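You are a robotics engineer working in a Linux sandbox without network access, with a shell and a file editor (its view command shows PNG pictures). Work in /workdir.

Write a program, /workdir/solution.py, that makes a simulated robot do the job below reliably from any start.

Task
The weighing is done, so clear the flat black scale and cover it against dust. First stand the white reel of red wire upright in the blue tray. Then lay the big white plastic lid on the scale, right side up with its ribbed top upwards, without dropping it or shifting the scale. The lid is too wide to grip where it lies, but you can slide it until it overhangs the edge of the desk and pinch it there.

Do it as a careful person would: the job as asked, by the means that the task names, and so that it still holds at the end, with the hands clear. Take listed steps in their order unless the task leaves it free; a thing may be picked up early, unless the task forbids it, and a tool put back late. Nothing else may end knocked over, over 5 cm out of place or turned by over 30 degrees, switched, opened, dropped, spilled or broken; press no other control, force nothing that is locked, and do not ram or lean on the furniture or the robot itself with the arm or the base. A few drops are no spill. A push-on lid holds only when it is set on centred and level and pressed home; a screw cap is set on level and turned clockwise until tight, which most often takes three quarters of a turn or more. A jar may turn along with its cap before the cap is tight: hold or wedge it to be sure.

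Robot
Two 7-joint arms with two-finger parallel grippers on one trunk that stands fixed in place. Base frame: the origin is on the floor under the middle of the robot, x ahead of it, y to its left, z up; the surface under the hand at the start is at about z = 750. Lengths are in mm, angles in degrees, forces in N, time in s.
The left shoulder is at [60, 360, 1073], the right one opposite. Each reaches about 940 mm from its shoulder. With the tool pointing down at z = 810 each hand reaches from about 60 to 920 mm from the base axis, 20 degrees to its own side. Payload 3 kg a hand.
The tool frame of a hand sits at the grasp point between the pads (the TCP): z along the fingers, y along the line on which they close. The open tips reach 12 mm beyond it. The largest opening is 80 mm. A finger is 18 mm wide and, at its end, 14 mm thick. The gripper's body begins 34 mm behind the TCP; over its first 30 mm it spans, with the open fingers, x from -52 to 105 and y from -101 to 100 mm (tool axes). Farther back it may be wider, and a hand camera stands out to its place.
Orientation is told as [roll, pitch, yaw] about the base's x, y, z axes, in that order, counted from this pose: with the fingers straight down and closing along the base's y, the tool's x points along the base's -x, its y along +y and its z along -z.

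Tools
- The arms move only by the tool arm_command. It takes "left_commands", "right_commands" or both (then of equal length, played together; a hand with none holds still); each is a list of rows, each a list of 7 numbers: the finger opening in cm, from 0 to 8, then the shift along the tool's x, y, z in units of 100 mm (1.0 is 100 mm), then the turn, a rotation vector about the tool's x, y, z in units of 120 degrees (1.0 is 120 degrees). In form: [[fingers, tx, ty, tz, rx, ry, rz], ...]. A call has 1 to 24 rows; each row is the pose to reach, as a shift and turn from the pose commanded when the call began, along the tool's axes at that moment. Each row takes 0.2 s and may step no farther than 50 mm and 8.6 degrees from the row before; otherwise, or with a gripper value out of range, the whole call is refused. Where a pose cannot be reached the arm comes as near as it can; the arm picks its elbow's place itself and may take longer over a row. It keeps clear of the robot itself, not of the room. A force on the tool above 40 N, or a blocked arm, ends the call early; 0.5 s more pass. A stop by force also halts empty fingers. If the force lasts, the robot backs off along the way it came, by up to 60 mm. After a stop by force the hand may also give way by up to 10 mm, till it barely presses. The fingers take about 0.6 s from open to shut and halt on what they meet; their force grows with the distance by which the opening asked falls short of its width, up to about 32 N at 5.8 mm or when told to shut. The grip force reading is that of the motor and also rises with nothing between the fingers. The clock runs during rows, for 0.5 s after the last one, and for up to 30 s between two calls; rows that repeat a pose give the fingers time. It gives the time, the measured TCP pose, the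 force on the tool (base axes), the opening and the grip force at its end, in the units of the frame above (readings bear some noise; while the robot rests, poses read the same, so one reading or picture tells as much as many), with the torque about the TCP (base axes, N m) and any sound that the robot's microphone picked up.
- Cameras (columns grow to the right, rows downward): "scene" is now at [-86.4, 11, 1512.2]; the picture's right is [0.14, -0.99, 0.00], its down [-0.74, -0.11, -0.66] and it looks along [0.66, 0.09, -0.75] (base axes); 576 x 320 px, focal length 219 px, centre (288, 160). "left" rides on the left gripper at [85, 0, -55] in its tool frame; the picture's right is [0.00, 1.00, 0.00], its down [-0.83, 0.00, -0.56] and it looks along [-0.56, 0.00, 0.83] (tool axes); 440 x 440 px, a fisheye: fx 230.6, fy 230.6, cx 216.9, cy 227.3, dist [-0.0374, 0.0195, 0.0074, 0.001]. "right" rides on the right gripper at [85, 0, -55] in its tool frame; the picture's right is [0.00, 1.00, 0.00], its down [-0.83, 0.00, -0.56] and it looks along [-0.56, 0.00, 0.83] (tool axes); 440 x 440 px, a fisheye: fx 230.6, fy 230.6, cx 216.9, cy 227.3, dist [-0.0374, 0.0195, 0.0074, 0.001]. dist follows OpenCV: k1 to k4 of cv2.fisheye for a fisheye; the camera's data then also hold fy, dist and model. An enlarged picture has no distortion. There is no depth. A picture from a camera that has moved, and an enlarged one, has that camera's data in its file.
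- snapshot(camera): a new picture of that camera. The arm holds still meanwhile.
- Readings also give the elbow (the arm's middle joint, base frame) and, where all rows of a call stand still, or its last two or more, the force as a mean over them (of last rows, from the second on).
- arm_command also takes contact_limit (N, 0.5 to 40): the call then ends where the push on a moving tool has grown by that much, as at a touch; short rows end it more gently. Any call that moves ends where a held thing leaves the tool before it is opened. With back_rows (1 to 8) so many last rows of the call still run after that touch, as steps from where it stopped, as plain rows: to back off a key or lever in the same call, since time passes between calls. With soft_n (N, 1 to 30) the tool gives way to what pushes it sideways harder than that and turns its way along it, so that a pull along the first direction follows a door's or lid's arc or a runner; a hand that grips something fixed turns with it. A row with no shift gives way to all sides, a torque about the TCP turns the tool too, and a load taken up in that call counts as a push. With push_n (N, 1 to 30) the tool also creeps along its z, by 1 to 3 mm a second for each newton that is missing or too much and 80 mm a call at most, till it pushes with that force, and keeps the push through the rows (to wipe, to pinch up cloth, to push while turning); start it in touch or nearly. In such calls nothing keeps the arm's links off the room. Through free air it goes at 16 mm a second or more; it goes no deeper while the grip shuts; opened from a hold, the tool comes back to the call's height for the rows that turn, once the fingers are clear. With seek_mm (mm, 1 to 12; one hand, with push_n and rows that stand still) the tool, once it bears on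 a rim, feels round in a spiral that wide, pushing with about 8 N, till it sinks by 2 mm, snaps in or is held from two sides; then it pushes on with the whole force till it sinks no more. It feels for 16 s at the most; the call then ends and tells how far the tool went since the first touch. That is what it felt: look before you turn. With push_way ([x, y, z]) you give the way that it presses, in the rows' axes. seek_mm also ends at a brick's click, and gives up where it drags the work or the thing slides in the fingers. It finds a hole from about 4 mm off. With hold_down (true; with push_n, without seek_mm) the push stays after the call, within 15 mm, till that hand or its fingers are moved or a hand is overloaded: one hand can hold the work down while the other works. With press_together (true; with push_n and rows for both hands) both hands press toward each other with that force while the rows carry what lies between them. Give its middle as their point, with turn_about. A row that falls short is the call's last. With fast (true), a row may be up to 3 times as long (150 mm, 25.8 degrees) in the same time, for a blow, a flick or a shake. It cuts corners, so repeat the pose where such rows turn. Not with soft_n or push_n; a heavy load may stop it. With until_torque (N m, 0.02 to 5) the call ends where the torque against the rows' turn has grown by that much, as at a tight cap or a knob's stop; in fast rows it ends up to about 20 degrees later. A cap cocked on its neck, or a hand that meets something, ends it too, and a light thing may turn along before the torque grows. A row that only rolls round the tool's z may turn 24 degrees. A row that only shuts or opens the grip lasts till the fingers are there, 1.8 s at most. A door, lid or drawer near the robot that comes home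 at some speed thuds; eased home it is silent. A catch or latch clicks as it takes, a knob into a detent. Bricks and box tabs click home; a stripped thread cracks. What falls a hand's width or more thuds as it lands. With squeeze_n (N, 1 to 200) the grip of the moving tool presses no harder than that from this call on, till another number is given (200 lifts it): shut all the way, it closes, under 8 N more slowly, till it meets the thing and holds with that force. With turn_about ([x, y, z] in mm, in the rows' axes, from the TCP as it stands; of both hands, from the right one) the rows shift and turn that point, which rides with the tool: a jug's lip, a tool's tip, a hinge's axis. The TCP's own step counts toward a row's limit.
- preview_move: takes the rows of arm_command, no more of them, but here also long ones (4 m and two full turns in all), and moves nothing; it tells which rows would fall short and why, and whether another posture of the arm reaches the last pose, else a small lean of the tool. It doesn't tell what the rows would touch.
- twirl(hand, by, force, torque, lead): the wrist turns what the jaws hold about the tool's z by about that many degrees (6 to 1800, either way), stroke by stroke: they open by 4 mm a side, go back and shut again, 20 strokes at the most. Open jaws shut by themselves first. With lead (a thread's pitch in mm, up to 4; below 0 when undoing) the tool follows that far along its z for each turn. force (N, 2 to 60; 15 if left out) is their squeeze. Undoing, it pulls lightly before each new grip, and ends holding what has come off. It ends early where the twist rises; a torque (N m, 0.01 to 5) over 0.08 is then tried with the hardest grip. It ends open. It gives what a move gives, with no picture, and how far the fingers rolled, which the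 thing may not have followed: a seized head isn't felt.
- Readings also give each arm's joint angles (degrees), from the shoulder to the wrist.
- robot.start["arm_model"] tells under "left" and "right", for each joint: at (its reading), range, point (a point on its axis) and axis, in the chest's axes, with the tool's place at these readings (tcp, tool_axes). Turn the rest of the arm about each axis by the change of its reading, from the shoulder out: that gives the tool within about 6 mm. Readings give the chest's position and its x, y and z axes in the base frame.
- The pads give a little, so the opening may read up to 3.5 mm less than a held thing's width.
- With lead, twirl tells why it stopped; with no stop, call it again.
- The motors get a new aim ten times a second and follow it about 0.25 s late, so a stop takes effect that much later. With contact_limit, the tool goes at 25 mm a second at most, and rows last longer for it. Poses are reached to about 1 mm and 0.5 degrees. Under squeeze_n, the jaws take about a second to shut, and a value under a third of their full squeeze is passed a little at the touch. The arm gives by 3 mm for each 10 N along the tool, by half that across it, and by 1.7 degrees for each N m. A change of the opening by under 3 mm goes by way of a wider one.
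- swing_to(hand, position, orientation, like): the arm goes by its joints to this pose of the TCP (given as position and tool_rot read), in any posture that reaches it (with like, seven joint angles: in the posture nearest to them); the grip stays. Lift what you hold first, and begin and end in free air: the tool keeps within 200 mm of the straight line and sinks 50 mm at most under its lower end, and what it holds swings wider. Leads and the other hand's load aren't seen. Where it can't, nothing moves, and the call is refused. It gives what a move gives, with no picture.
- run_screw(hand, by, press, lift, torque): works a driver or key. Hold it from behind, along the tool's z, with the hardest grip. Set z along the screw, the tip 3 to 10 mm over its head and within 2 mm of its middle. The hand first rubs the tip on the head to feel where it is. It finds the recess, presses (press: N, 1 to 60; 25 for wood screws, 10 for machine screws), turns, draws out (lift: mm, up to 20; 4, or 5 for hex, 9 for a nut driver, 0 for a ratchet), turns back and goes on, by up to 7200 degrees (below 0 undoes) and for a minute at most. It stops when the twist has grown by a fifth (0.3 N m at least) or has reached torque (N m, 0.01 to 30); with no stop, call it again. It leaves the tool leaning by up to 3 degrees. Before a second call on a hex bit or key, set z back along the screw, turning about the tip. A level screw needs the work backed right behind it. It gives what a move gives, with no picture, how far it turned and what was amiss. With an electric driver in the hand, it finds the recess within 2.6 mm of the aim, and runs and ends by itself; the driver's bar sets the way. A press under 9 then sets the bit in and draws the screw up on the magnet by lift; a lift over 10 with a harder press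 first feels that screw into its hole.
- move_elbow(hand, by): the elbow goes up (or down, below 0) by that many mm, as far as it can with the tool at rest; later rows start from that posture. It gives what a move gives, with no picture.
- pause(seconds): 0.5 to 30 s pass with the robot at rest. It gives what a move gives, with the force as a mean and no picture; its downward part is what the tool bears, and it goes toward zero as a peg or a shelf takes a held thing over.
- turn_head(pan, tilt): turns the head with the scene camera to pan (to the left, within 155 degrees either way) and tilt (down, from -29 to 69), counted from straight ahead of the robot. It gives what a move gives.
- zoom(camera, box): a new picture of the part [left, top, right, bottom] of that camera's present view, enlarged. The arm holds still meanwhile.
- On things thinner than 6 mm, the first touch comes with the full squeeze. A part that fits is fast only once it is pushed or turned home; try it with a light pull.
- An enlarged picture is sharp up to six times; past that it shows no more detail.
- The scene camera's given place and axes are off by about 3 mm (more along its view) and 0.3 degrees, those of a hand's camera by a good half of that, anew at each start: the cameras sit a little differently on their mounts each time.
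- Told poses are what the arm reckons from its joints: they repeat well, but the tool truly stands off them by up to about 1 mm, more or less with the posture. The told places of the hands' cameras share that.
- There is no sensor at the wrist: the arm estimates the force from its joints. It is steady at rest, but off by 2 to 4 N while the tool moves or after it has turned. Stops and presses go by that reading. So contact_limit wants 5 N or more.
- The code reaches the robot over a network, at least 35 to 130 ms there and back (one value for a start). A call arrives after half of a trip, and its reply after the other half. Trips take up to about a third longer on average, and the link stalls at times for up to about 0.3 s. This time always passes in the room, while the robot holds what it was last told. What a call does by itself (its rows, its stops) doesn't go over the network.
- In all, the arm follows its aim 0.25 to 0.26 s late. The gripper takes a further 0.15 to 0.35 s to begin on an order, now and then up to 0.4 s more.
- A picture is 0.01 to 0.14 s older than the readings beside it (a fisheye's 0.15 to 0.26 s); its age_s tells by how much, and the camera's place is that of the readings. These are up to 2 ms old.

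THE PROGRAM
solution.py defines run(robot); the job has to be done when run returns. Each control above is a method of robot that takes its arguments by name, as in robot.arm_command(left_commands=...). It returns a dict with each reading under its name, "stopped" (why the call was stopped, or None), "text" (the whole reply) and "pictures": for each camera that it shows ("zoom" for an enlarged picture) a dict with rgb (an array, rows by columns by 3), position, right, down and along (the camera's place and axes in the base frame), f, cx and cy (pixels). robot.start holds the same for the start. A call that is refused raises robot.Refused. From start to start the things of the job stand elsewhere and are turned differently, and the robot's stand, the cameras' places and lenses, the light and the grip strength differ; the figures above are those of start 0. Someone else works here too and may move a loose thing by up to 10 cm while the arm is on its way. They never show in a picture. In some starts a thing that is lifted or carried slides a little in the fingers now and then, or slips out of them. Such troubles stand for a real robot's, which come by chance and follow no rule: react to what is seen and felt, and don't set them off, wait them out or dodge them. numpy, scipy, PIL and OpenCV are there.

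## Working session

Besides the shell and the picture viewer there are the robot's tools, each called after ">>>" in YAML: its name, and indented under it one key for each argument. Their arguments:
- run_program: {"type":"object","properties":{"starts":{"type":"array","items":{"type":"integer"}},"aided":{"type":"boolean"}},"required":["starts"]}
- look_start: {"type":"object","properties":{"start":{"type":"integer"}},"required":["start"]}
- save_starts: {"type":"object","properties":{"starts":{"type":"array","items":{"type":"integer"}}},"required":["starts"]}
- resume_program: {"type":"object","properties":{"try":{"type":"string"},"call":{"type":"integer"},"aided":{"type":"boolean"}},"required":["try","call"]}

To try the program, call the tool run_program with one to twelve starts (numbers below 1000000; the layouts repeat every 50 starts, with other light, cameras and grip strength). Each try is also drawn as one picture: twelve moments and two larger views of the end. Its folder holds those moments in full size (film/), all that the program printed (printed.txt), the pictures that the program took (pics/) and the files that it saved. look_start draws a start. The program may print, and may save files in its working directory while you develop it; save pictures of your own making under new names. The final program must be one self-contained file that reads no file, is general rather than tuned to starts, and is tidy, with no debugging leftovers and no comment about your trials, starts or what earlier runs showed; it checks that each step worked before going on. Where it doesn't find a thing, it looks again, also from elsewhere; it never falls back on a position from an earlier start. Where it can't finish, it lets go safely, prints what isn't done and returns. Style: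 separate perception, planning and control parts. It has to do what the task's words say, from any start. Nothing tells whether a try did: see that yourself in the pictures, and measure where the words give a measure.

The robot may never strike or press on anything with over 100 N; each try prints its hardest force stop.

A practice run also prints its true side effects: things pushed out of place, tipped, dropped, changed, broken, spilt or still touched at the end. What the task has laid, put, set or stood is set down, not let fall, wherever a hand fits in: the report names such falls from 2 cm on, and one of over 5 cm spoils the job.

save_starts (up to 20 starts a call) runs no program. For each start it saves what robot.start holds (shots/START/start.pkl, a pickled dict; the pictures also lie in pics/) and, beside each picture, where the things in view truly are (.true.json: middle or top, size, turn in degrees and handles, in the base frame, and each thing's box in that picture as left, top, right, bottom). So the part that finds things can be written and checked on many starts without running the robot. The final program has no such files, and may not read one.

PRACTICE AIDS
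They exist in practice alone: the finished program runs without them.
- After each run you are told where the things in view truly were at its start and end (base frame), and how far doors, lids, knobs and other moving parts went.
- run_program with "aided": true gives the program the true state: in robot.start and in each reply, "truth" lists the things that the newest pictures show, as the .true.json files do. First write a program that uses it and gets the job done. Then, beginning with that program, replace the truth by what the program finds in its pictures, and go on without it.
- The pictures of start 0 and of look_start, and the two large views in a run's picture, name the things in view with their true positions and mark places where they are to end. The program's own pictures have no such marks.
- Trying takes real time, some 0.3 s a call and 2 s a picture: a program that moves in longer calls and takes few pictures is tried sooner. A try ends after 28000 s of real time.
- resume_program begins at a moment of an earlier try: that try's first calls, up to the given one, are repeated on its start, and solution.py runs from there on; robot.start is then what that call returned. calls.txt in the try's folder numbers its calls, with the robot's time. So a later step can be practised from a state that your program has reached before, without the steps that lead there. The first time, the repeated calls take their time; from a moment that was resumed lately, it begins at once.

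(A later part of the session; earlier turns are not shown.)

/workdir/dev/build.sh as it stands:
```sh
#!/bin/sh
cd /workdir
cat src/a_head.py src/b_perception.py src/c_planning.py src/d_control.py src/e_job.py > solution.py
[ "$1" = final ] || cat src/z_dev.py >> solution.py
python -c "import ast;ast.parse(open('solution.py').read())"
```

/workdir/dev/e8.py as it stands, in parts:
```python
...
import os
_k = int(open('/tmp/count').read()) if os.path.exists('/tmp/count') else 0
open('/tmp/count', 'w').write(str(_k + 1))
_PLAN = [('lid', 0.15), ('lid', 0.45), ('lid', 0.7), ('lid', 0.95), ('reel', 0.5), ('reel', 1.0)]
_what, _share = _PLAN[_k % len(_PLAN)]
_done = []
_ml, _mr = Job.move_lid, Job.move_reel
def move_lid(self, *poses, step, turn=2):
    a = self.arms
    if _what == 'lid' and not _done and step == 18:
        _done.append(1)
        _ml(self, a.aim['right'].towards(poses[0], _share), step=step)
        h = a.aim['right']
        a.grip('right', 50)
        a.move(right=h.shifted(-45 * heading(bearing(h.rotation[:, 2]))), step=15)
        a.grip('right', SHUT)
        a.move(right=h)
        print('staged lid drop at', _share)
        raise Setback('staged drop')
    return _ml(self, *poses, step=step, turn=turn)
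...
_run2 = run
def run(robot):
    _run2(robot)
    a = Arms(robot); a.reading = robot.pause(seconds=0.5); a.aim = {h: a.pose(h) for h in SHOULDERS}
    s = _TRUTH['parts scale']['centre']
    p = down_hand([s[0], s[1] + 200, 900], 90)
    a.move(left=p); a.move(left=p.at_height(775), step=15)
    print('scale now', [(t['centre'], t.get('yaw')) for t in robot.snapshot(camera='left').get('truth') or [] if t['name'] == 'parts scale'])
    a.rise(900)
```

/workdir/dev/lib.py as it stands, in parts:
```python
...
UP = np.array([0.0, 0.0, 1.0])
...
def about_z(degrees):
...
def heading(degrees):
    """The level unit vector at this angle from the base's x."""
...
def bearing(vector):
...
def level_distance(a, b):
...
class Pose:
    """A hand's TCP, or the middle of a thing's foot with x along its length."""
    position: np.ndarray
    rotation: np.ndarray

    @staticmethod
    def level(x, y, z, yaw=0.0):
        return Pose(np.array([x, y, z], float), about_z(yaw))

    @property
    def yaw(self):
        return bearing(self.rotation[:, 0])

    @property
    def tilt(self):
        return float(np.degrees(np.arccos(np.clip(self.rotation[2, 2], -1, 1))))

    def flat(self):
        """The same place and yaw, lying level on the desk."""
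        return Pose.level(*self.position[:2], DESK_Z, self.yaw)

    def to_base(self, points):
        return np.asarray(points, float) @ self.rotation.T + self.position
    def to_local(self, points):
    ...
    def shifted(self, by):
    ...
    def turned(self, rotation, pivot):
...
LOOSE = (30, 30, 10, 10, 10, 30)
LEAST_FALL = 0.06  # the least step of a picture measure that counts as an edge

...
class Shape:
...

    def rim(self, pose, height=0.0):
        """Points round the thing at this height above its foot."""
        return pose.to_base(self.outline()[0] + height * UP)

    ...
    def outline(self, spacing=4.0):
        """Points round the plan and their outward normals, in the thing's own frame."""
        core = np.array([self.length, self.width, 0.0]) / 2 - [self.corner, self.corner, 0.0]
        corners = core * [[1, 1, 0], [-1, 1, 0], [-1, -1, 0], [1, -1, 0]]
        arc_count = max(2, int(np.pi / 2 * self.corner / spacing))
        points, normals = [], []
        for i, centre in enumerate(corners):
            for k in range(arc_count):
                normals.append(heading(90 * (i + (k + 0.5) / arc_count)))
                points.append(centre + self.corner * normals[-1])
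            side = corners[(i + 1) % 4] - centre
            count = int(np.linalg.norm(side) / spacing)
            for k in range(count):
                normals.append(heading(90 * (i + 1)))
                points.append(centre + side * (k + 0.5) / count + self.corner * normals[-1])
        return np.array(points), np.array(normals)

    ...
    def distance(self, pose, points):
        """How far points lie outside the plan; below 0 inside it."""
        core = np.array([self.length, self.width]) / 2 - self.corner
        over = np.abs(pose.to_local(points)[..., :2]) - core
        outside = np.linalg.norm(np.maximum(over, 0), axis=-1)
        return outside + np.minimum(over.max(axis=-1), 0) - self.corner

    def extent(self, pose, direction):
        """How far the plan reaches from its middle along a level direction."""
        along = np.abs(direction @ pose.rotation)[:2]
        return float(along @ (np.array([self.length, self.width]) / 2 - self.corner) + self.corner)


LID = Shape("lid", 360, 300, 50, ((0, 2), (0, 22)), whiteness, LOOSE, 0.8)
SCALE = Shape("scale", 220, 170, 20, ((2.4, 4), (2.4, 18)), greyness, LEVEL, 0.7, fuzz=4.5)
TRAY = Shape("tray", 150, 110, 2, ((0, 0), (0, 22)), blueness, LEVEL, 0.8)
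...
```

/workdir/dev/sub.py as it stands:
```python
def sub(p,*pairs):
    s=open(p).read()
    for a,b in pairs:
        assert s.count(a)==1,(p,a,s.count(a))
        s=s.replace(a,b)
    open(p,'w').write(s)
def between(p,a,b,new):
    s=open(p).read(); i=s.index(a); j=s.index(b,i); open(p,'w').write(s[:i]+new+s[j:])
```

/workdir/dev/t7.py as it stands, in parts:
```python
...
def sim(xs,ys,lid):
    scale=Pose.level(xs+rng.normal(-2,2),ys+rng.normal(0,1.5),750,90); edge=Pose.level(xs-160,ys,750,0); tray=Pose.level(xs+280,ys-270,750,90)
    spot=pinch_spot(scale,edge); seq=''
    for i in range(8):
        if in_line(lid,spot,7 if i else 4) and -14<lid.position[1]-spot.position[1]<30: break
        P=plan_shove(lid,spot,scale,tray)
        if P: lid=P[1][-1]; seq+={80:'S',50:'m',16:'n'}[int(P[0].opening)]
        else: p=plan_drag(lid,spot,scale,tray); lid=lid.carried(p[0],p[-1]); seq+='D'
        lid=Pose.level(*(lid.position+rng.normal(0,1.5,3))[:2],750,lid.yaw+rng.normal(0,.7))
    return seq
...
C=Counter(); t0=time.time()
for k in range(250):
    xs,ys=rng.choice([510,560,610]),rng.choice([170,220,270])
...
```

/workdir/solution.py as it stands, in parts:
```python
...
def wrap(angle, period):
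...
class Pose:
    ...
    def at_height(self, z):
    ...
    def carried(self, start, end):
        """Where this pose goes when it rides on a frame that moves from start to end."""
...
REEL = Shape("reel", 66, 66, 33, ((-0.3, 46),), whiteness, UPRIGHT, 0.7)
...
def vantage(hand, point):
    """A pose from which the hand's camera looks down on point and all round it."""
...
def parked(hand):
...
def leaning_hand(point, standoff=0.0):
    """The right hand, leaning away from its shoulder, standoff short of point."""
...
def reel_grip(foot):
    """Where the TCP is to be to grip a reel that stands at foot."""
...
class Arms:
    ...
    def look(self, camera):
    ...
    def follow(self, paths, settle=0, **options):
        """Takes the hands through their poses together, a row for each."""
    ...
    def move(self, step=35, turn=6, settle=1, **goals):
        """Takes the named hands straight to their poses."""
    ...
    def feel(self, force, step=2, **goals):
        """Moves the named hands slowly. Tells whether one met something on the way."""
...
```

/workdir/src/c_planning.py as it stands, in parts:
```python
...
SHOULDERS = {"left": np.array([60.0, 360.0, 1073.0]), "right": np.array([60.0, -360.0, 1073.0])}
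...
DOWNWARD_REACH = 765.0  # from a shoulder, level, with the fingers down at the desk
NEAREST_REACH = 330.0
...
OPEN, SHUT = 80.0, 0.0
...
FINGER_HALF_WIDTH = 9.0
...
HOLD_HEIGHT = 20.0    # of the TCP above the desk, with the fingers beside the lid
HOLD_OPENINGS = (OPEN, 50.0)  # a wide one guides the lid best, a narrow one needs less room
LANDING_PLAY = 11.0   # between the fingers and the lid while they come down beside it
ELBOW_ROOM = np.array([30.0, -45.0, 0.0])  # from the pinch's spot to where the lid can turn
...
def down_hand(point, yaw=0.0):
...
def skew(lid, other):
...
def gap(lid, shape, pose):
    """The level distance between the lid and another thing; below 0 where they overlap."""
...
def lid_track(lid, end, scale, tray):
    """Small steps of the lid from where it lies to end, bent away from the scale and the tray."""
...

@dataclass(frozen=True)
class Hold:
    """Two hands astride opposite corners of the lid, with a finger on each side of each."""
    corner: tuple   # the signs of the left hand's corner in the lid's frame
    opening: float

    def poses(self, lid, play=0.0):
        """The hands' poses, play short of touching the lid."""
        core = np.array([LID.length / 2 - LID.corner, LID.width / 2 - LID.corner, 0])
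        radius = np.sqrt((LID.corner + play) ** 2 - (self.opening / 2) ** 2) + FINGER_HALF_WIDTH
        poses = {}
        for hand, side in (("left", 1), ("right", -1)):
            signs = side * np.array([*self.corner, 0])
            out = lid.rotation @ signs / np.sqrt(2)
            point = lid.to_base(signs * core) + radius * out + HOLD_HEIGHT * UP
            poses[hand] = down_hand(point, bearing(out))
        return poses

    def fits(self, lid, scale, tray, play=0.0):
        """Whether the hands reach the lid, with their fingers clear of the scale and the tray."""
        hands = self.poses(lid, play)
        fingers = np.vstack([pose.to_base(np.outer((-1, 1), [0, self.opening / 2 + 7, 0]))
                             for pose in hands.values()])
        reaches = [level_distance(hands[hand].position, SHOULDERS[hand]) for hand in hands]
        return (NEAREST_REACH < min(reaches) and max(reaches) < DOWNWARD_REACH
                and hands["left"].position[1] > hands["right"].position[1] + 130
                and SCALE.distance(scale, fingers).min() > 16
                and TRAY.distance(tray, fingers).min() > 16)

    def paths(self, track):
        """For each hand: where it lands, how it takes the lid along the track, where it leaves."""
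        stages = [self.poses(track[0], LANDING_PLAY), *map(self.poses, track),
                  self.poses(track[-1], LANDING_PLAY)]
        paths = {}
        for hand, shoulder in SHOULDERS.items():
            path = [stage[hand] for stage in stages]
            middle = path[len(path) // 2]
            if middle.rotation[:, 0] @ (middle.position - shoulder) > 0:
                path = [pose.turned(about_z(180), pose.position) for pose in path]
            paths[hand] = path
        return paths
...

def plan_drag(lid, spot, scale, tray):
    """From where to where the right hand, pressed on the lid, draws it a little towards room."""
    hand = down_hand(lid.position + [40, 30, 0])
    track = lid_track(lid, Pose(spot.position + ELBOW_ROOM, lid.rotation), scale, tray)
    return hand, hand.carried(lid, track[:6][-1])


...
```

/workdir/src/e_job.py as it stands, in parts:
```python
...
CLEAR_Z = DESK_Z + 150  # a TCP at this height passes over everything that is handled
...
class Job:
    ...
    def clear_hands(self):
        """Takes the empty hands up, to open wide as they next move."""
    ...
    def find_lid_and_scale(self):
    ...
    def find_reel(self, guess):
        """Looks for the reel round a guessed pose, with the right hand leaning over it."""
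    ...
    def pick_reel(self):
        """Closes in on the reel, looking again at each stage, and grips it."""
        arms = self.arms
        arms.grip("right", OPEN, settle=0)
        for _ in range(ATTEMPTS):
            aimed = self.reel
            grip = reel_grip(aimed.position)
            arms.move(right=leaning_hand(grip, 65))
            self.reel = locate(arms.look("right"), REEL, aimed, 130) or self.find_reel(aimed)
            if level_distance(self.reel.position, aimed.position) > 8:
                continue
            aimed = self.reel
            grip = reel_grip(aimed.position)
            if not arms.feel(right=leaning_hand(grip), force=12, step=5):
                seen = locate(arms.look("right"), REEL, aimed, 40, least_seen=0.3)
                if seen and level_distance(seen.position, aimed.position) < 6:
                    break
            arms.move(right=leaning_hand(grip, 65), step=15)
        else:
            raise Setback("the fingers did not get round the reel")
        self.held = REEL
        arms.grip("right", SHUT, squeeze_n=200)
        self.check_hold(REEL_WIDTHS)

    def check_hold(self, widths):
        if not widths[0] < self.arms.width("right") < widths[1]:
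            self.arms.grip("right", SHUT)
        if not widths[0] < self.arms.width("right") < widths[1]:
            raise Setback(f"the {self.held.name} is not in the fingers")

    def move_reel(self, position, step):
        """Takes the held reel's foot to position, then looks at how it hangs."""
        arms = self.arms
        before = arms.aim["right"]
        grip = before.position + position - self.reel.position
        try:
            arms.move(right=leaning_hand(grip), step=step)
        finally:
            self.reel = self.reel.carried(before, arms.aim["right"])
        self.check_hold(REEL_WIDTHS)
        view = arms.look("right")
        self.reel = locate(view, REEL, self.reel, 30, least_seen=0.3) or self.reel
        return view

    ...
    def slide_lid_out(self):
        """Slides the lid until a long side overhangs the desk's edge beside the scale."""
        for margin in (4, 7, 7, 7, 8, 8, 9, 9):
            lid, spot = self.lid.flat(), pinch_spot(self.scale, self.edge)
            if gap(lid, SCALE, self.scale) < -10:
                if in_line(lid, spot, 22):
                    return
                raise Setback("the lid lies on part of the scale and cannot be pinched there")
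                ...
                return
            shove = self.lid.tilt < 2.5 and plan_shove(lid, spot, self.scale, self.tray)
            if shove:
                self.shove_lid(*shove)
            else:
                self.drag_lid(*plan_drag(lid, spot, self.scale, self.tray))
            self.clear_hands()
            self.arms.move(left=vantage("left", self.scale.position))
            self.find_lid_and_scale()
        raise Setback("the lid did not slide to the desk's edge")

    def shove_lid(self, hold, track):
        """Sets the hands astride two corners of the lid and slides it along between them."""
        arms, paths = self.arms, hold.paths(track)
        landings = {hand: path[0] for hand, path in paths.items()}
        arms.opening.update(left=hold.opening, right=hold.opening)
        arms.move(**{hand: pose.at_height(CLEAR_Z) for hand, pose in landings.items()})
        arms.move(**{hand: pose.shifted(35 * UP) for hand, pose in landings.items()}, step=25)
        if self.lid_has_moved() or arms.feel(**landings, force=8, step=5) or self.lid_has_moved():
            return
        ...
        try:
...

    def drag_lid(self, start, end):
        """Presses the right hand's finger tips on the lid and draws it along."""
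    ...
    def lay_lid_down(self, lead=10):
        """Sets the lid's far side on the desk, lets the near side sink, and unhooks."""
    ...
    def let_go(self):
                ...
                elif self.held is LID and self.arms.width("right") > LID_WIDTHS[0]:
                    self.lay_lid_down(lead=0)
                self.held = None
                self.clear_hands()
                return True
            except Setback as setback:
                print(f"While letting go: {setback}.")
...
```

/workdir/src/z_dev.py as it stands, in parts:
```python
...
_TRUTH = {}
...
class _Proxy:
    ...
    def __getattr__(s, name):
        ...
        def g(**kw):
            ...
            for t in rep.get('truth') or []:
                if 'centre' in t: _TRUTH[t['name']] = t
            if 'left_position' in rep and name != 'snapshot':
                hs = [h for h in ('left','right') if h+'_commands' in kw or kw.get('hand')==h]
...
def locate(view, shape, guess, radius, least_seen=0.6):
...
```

```bash
cd /workdir; cp -r src /tmp/src_before_room; cat > /tmp/ed.py <<'EOF'
exec(open('dev/sub.py').read())
sub('src/c_planning.py',
 ("HOLD_OPENINGS = (OPEN, 50.0)  # a wide one guides the lid best, a narrow one needs less room\n",
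  "PUSH_OPENING = 36.0   # of one hand that pushes a corner, where two open ones have no room\n"))
s = open('src/c_planning.py').read()
i, j = s.index('@dataclass(frozen=True)\nclass Hold:'), s.index('def plan_drag(')
s = s[:i] + '''@dataclass(frozen=True)
class Hold:
    """Hands astride corners of the lid, with a finger on each side of each."""
    corners: dict   # for each hand that takes part, the signs of its corner in the lid's frame
    opening: float

    def poses(self, lid, play=0.0):
        """The hands' poses, play short of touching the lid."""
        radius = np.sqrt((LID.corner + play) ** 2 - (self.opening / 2) ** 2) + FINGER_HALF_WIDTH
        poses = {}
        for hand, signs in self.corners.items():
            out = lid.rotation @ signs / np.sqrt(2)
            point = lid.to_base(signs * LID.core) + radius * out + HOLD_HEIGHT * UP
            poses[hand] = down_hand(point, bearing(out))
        return poses

    def fits(self, lid, scale, tray, play=0.0):
        """Whether the hands reach the lid, with their fingers clear of the scale and the tray."""
        hands = self.poses(lid, play)
        fingers = np.vstack([pose.to_base(np.outer((-1, 1), [0, self.opening / 2 + 7, 0]))
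                             for pose in hands.values()])
        reaches = [level_distance(hands[hand].position, SHOULDERS[hand]) for hand in hands]
        crossed = len(hands) == 2 and hands["left"].position[1] < hands["right"].position[1] + 130
        return (NEAREST_REACH < min(reaches) and max(reaches) < DOWNWARD_REACH and not crossed
                and SCALE.distance(scale, fingers).min() > 16
                and TRAY.distance(tray, fingers).min() > 16)

    def workable(self, track, scale, tray):
        """As much of the track as the hands can land on, follow and leave."""
        if not self.fits(track[0], scale, tray, LANDING_PLAY):
            return []
        track = list(takewhile(lambda pose: self.fits(pose, scale, tray), track))
        while track and not self.fits(track[-1], scale, tray, LANDING_PLAY):
            track.pop()
        return track

    def paths(self, track):
        """For each hand: where it lands, how it takes the lid along the track, where it leaves."""
        stages = [self.poses(track[0], LANDING_PLAY), *map(self.poses, track),
                  self.poses(track[-1], LANDING_PLAY)]
        paths = {}
        for hand in self.corners:
            path = [stage[hand] for stage in stages]
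            middle = path[len(path) // 2]
            if middle.rotation[:, 0] @ (middle.position - SHOULDERS[hand]) > 0:
                path = [pose.turned(about_z(180), pose.position) for pose in path]
            paths[hand] = path
        return paths


def way_left(lid, spot):
    """How far the lid still has to be slid and turned."""
    return level_distance(lid.position, spot.position) + 3.5 * abs(skew(lid, spot))


def plan_shove(lid, spot, scale, tray):
    """A hold and a track by which two hands bring the lid much nearer to spot, or None."""
    turn = skew(lid, spot)
    turns = (turn, turn - 180 * np.sign(turn)) if abs(turn) > 60 else (turn,)
    tracks = [lid_track(lid, Pose.level(*end, lid.yaw + turn), scale, tray)
              for turn, end in product(turns, (spot.position, spot.position + ELBOW_ROOM))]
    best, least = None, max(way_left(lid, spot) - 40, way_left(lid, spot) / 2)
    for signs, whole in product(CORNER_SIGNS, tracks):
        hold = Hold({"left": signs, "right": -signs}, OPEN)
        track = hold.workable(whole, scale, tray)
        if track and way_left(track[-1], spot) < least:
            best, least = (hold, track), way_left(track[-1], spot)
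    return best


def plan_push(lid, spot, scale, tray):
    """A hold and a track by which one hand pushes the lid to where two can take it, or None."""
    def safe(pose):
        """Whether the lid is no nearer to the things round it, or to falling, than it may be."""
        return (all(gap(pose, shape, place) > min(15, gap(lid, shape, place)) - 1
                    for shape, place in ((SCALE, scale), (TRAY, tray)))
                and pose.position[0] > spot.position[0] - 20
                and pose.position[1] > min(lid.position[1], spot.position[1] - 120))

    for length, hand, signs in product((21, 35, 56, 84), SHOULDERS, CORNER_SIGNS):
        hold = Hold({hand: signs}, PUSH_OPENING)
        inward = heading(bearing(lid.rotation @ (-signs * LID.core)))
        track = [lid.shifted(way * inward) for way in range(0, length + 1, 7)]
        if (len(hold.workable(track, scale, tray)) == len(track) and all(map(safe, track))
                and all(plan_shove(pose, spot, scale, tray) for pose in track[-2:])):
            return hold, track
    return None


''' + s[j:]
open('src/c_planning.py', 'w').write(s)
sub('src/b_perception.py',
 ('''LEAST_FALL = 0.06''', '''CORNER_SIGNS = np.array([[1, 1, 0], [-1, 1, 0], [-1, -1, 0], [1, -1, 0]])
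LEAST_FALL = 0.06'''),
 ('''    def rim(self, pose, height=0.0):''', '''    @property
    def core(self):
        """From the plan's middle to the centre of its first corner's arc."""
        return np.array([self.length / 2 - self.corner, self.width / 2 - self.corner, 0.0])

    def rim(self, pose, height=0.0):'''),
 ('''        core = np.array([self.length, self.width, 0.0]) / 2 - [self.corner, self.corner, 0.0]
        corners = core * [[1, 1, 0], [-1, 1, 0], [-1, -1, 0], [1, -1, 0]]
''', '''        corners = self.core * CORNER_SIGNS
'''),
 ('''        core = np.array([self.length, self.width]) / 2 - self.corner
        over = np.abs(pose.to_local(points)[..., :2]) - core
''', '''        over = (np.abs(pose.to_local(points)) - self.core)[..., :2]
'''),
 ('''        along = np.abs(direction @ pose.rotation)[:2]
        return float(along @ (np.array([self.length, self.width]) / 2 - self.corner) + self.corner)
''', '''        return float(np.abs(direction @ pose.rotation) @ self.core + self.corner)
'''))
EOF
python /tmp/ed.py; dev/build.sh final; cp solution.py dev/lib.py
python - <<'EOF'
exec(open('/workdir/dev/sub.py').read())
sub('/workdir/dev/t7.py', ("P=plan_shove(lid,spot,scale,tray)", "P=plan_shove(lid,spot,scale,tray) or plan_push(lid,spot,scale,tray)"),
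 ("{80:'S',50:'m',16:'n'}[int(P[0].opening)]", "'S' if len(P[0].corners)==2 else 'p'+list(P[0].corners)[0][0]+str(7*len(P[1])-7)"),
 ("range(250)", "range(400)"))
EOF
python dev/t7.py
```

```text
0 [560.0, 170.0] [  15. -364.] 105.0 tilt 0 gap 53 58 S
1 [510.0, 220.0] [ -24. -400.] 76.0 tilt 0 gap 92 71 S
2 [560.0, 220.0] [  10. -406.] 94.0 tilt 0 gap 111 69 S
3 [610.0, 220.0] [  -3. -466.] 94.0 tilt 0 gap 170 86 S
4 [510.0, 170.0] [ -31. -331.] 79.0 tilt 0 gap 30 83 S
5 [560.0, 270.0] [ -21. -385.] 73.0 tilt 0 gap 72 62 S
6 [510.0, 220.0] [  -9. -469.] 78.0 tilt 0 gap 162 61 S
7 [610.0, 220.0] [  17. -458.] 5.0 tilt 0 gap 192 37 SS
8 [510.0, 170.0] [ -33. -377.] 179.0 tilt 0 gap 116 76 SS
9 [610.0, 270.0] [   1. -389.] 95.0 tilt 0 gap 92 77 S
10 [560.0, 220.0] [  -1. -408.] 66.0 tilt 0 gap 89 32 S
11 [560.0, 220.0] [  32. -339.] 80.0 tilt 0 gap 34 22 DS
12 [510.0, 270.0] [  11. -341.] 92.0 tilt 0 gap 49 64 S
13 [610.0, 220.0] [   5. -342.] 9.0 tilt 0 gap 70 37 SS
14 [560.0, 220.0] [  48. -453.] 94.0 tilt 0 gap 161 34 S
15 [560.0, 220.0] [  -1. -423.] 170.0 tilt 0 gap 147 31 SS
16 [560.0, 170.0] [  39. -449.] 98.0 tilt 0 gap 152 49 S
17 [560.0, 220.0] [ -19. -383.] 101.0 tilt 0 gap 76 97 S
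18 [510.0, 170.0] [ -17. -470.] 84.0 tilt 0 gap 173 79 S
19 [510.0, 270.0] [  42. -472.] 89.0 tilt 0 gap 180 31 S
20 [510.0, 220.0] [   6. -340.] 93.0 tilt 0 gap 47 69 S
21 [560.0, 220.0] [  -1. -437.] 81.0 tilt 0 gap 133 57 S
22 [560.0, 170.0] [ -52. -459.] 89.0 tilt 5 gap 169 125 S
23 [510.0, 220.0] [ -32. -467.] 97.0 tilt 0 gap 166 120 S
24 [560.0, 220.0] [   9. -332.] 101.0 tilt 0 gap 27 60 S
25 [610.0, 220.0] [ -10. -316.] 86.0 tilt 0 gap 22 76 S
26 [610.0, 220.0] [   0. -359.] 107.0 tilt 0 gap 45 70 S
27 [560.0, 270.0] [  40. -467.] 87.0 tilt 0 gap 172 28 S
28 [610.0, 220.0] [ -17. -438.] 104.0 tilt 0 gap 128 108 S
29 [610.0, 270.0] [   5. -371.] 177.0 tilt 0 gap 107 35 SS
510 220 [  19. -342.    0.] 67 DS
560 220 [ -12. -345.    0.] 70 DS
560 270 [ -22. -325.    0.] 23 DSS
610 220 [  41. -335.    0.] 76 DDS
610 220 [ -40. -318.    0.] 70 DDS
610 170 [ -39. -328.    0.] 65 DS
610 220 [  47. -417.    0.] 4 DSS
560 270 [   7. -343.    0.] 65 DS
610 170 [  50. -402.    0.] 23 DDSS
610 220 [ -30. -332.    0.] 66 DS
610 170 [  57. -376.    0.] 99 DS
610 220 [  42. -339.    0.] 0 DSS
510 220 [  36. -335.    0.] 76 Dpl21S
610 270 [  29. -324.    0.] 78 Dpl21S
610 270 [  57. -467.    0.] 19 DDS
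610 170 [  40. -333.    0.] 80 Dpl21S
610 170 [  32. -397.    0.] 108 pr21DS
610 170 [   1. -302.    0.] -12 DSS
610 270 [  30. -298.    0.] 7 DSS
610 170 [ -46. -319.    0.] 71 Dpl21S
510 270 [   3. -318.    0.] 23 DSS
560 170 [   8. -312.    0.] -16 DSS
610 170 [  41. -347.    0.] 113 DS
Counter({'S': 205, 'SS': 82, 'DS': 7, 'DSS': 7, 'pl35SS': 5, 'Dpl21S': 4, 'pl35S': 3, 'DDS': 3, 'pl21S': 3, 'pl21SS': 2, 'pl56SS': 2, 'pr35SS': 1, 'pr21S': 1, 'DDSS': 1, 'SSS': 1, 'Spl35SS': 1, 'pr21DS': 1}) 17.773210763931274
```

```bash
cd /workdir; cat > /tmp/ed.py <<'EOF'
exec(open('dev/sub.py').read())
sub('src/c_planning.py',
 ("PUSH_OPENING = 36.0   # of one hand that pushes a corner, where two open ones have no room\n", ""),
 ('''    """Hands astride corners of the lid, with a finger on each side of each."""
    corners: dict   # for each hand that takes part, the signs of its corner in the lid's frame
    opening: float
''', '''    """Hands that point down beside the lid: open ones astride corners, or a shut one anywhere."""
    seats: dict  # for each hand, a point of the lid's outline and its normal, in the lid's frame
    opening: float
'''),
 ('''        for hand, signs in self.corners.items():
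            out = lid.rotation @ signs / np.sqrt(2)
            point = lid.to_base(signs * LID.core) + radius * out + HOLD_HEIGHT * UP
            poses[hand] = down_hand(point, bearing(out))
''', '''        for hand, (point, out) in self.seats.items():
            place = lid.to_base(point + (radius - LID.corner) * out + HOLD_HEIGHT * UP)
            poses[hand] = down_hand(place, lid.yaw + bearing(out))
'''),
 ("for hand in self.corners:", "for hand in self.seats:"),
 ('''        hold = Hold({"left": signs, "right": -signs}, OPEN)
''', '''        out = signs / np.sqrt(2)
        corner = signs * LID.core + LID.corner * out
        hold = Hold({"left": (corner, out), "right": (-corner, -out)}, OPEN)
'''),
 ('''    for length, hand, signs in product((21, 35, 56, 84), SHOULDERS, CORNER_SIGNS):
        hold = Hold({hand: signs}, PUSH_OPENING)
        inward = heading(bearing(lid.rotation @ (-signs * LID.core)))
        track = [lid.shifted(way * inward) for way in range(0, length + 1, 7)]
''', '''    def inward(seat):
        return -heading(lid.yaw + bearing(seat[0]))

    seats = [(point, out) for point, out in zip(*LID.outline(25.0))
             if heading(bearing(point)) @ out > np.cos(np.radians(25))]
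    seats.sort(key=lambda seat: inward(seat) @ (lid.position - spot.position - 2 * ELBOW_ROOM))
    for length, seat, hand in product((28, 49, 77), seats, SHOULDERS):
        hold = Hold({hand: seat}, SHUT)
        track = [lid.shifted(way * inward(seat)) for way in range(0, length + 1, 7)]
'''))
EOF
python /tmp/ed.py; dev/build.sh final; cp solution.py dev/lib.py; sed -i 's/\.corners/.seats/g' dev/t7.py
python dev/t7.py | grep -v " S$\| SS$"; python dev/t7.py 1 | tail -8
```

```text
11 [560.0, 220.0] [  32. -339.] 80.0 tilt 0 gap 34 22 pl28S
610 170 [  57. -458.    0.] 101 DS
610 270 [  57. -467.    0.] 19 DDS
610 270 [  20. -460.    0.] 16 DS
560 170 [  36. -469.    0.] 24 DS
610 170 [  46. -438.    0.] 12 Dpr28SS
610 270 [  30. -298.    0.] 7 DSS
Counter({'S': 212, 'SS': 83, 'pl28S': 13, 'pl28SS': 10, 'pl49S': 5, 'pl49SS': 3, 'DS': 3, 'SSS': 2, 'pr28S': 1, 'pr28pl49S': 1, 'pr49SS': 1, 'pr77SS': 1, 'Spl49SS': 1, 'DDS': 1, 'Dpr28SS': 1, 'DSS': 1}) 22.257898569107056
26 [610.0, 220.0] [   0. -359.] 107.0 tilt 0 gap 45 70 S
27 [560.0, 270.0] [  40. -467.] 87.0 tilt 0 gap 172 28 S
28 [610.0, 220.0] [ -17. -438.] 104.0 tilt 0 gap 128 108 S
29 [610.0, 270.0] [   5. -371.] 177.0 tilt 0 gap 107 35 SS
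610 170 [  57. -460.    0.] 102 DS
610 220 [  60. -451.    0.] 112 DSS
610 170 [  50. -475.    0.] 118 DSS
Counter({'S': 199, 'SS': 82, 'pl28S': 21, 'pl28SS': 8, 'pl49SS': 4, 'DSS': 2, 'pr49SS': 1, 'pr77SS': 1, 'DS': 1, 'pl49S': 1, 'Spl28SS': 1}) 23.141113996505737
```

```bash
cd /workdir; cat > /tmp/ed.py <<'EOF'
exec(open('dev/sub.py').read())
sub('src/e_job.py',
 ('''            aimed = self.reel
            grip = reel_grip(aimed.position)
            arms.move(right=leaning_hand(grip, 65))
            self.reel = locate(arms.look("right"), REEL, aimed, 130) or self.find_reel(aimed)
            if level_distance(self.reel.position, aimed.position) > 8:
                continue
            aimed = self.reel
            grip = reel_grip(aimed.position)
            if not arms.feel(right=leaning_hand(grip), force=12, step=5):
                seen = locate(arms.look("right"), REEL, aimed, 40, least_seen=0.3)
                if seen and level_distance(seen.position, aimed.position) < 6:
                    break
            arms.move(right=leaning_hand(grip, 65), step=15)
''', '''            aimed = self.reel
            before = leaning_hand(reel_grip(aimed.position), 65)
            arms.move(right=before)
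            self.reel = locate(arms.look("right"), REEL, aimed, 130) or self.find_reel(aimed)
            if level_distance(self.reel.position, aimed.position) > 8:
                continue
            if self.straddle_reel():
                break
            arms.move(right=before, step=15)
'''),
 ('''    def check_hold(self, widths):
''', '''    def straddle_reel(self):
        """Brings the open fingers down beside the reel. Tells whether it is between them."""
        arms, foot = self.arms, self.reel.position
        if arms.feel(right=leaning_hand(reel_grip(foot)), force=12, step=5):
            height = arms.aim["right"].position[2] + 4 - foot[2]
            if height > REEL.height + 4:
                return False
            # A finger has met something low next to the reel, so take it by its upper flange.
            arms.move(right=leaning_hand(foot + height * UP), step=5)
        seen = locate(arms.look("right"), REEL, self.reel, 40, least_seen=0.3)
        return seen is not None and level_distance(seen.position, foot) < 6

    def check_hold(self, widths):
'''),
 ('''        for margin in (4, 7, 7, 7, 8, 8, 9, 9):
''', '''        stuck = False
        for margin in (4, 7, 7, 7, 8, 8, 9, 9):
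'''),
 ('''            shove = self.lid.tilt < 2.5 and plan_shove(lid, spot, self.scale, self.tray)
            if shove:
                self.shove_lid(*shove)
            else:
                self.drag_lid(*plan_drag(lid, spot, self.scale, self.tray))
            self.clear_hands()
            self.arms.move(left=vantage("left", self.scale.position))
            self.find_lid_and_scale()
''', '''            scene = (lid, spot, self.scale, self.tray)
            plan = self.lid.tilt < 2.5 and (not stuck and plan_shove(*scene) or plan_push(*scene))
            if plan:
                self.shove_lid(*plan)
            else:
                self.drag_lid(*plan_drag(*scene))
            self.clear_hands()
            self.arms.move(left=vantage("left", self.scale.position))
            self.find_lid_and_scale()
            stuck = not stuck and way_left(lid, self.lid) < 6
'''),
 ('''        """Sets the hands astride two corners of the lid and slides it along between them."""
        arms, paths = self.arms, hold.paths(track)
        landings = {hand: path[0] for hand, path in paths.items()}
        arms.opening.update(left=hold.opening, right=hold.opening)
        arms.move(**{hand: pose.at_height(CLEAR_Z) for hand, pose in landings.items()})
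''', '''        """Sets the hold's hands down beside the lid and slides it along the track."""
        arms, paths = self.arms, hold.paths(track)
        landings = {hand: path[0] for hand, path in paths.items()}
        arms.opening.update(dict.fromkeys(paths, hold.opening))
        arms.move(**{hand: landings[hand].at_height(CLEAR_Z) if hand in paths else parked(hand)
                     for hand in SHOULDERS})
'''),
 ('''        before = arms.aim["right"]
        try:
            arms.follow({hand: path[2:-1] for hand, path in paths.items()}, settle=2)
        finally:
            self.lid = self.lid.carried(before, arms.aim["right"])
''', '''        leader = next(iter(paths))
        try:
            arms.follow({hand: path[2:-1] for hand, path in paths.items()}, settle=2)
        finally:
            self.lid = self.lid.carried(paths[leader][1], arms.aim[leader])
'''))
sub('src/z_dev.py',
 ('''                if 'centre' in t: _TRUTH[t['name']] = t
''', '''                o = _TRUTH.get(t['name'])
                if o and t['name'] in ('parts scale', 'blue board tray') and 'centre' in t and (level_distance(o['centre'], t['centre']) > 1.5 or abs(wrap(o['yaw'] - t['yaw'], 180)) > 1.5): print('!', s.n, t['name'], 'moved', o['centre'], t['centre'], t['yaw'], who)
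                if 'centre' in t: _TRUTH[t['name']] = t
'''))
sub('dev/e8.py',
 ('''        a.grip('right', 50)
        a.move(right=h.shifted(-45 * heading(bearing(h.rotation[:, 2]))), step=15)
        a.grip('right', SHUT)
        a.move(right=h)
''', '''        self.lay_lid_down(lead=0)
        self.held = LID
        a.grip('right', SHUT)
        a.move(right=h)
'''),
 ("_k = int(open('/tmp/count').read()) if os.path.exists('/tmp/count') else 0\nopen('/tmp/count', 'w').write(str(_k + 1))\n", ""),
 ("_PLAN = [('lid', 0.15), ('lid', 0.45), ('lid', 0.7), ('lid', 0.95), ('reel', 0.5), ('reel', 1.0)]\n_what, _share = _PLAN[_k % len(_PLAN)]\n", "_PLAN = {(510, 220): ('reel', 0.5), (560, 270): ('lid', 0.7), (610, 220): ('lid', 0.45)}\n_what = _share = None\n"),
 ("    _run2(robot)\n", "    global _what, _share\n    c = [t['centre'] for t in robot.start['truth'] if t['name'] == 'parts scale'][0]\n    _what, _share = _PLAN.get((c[0], c[1]), (None, None))\n    _run2(robot)\n"))
EOF
python /tmp/ed.py; dev/build.sh; cat dev/e8.py >> solution.py; awk 'length>100' src/[a-e]*.py
```

```text
(no output)
```

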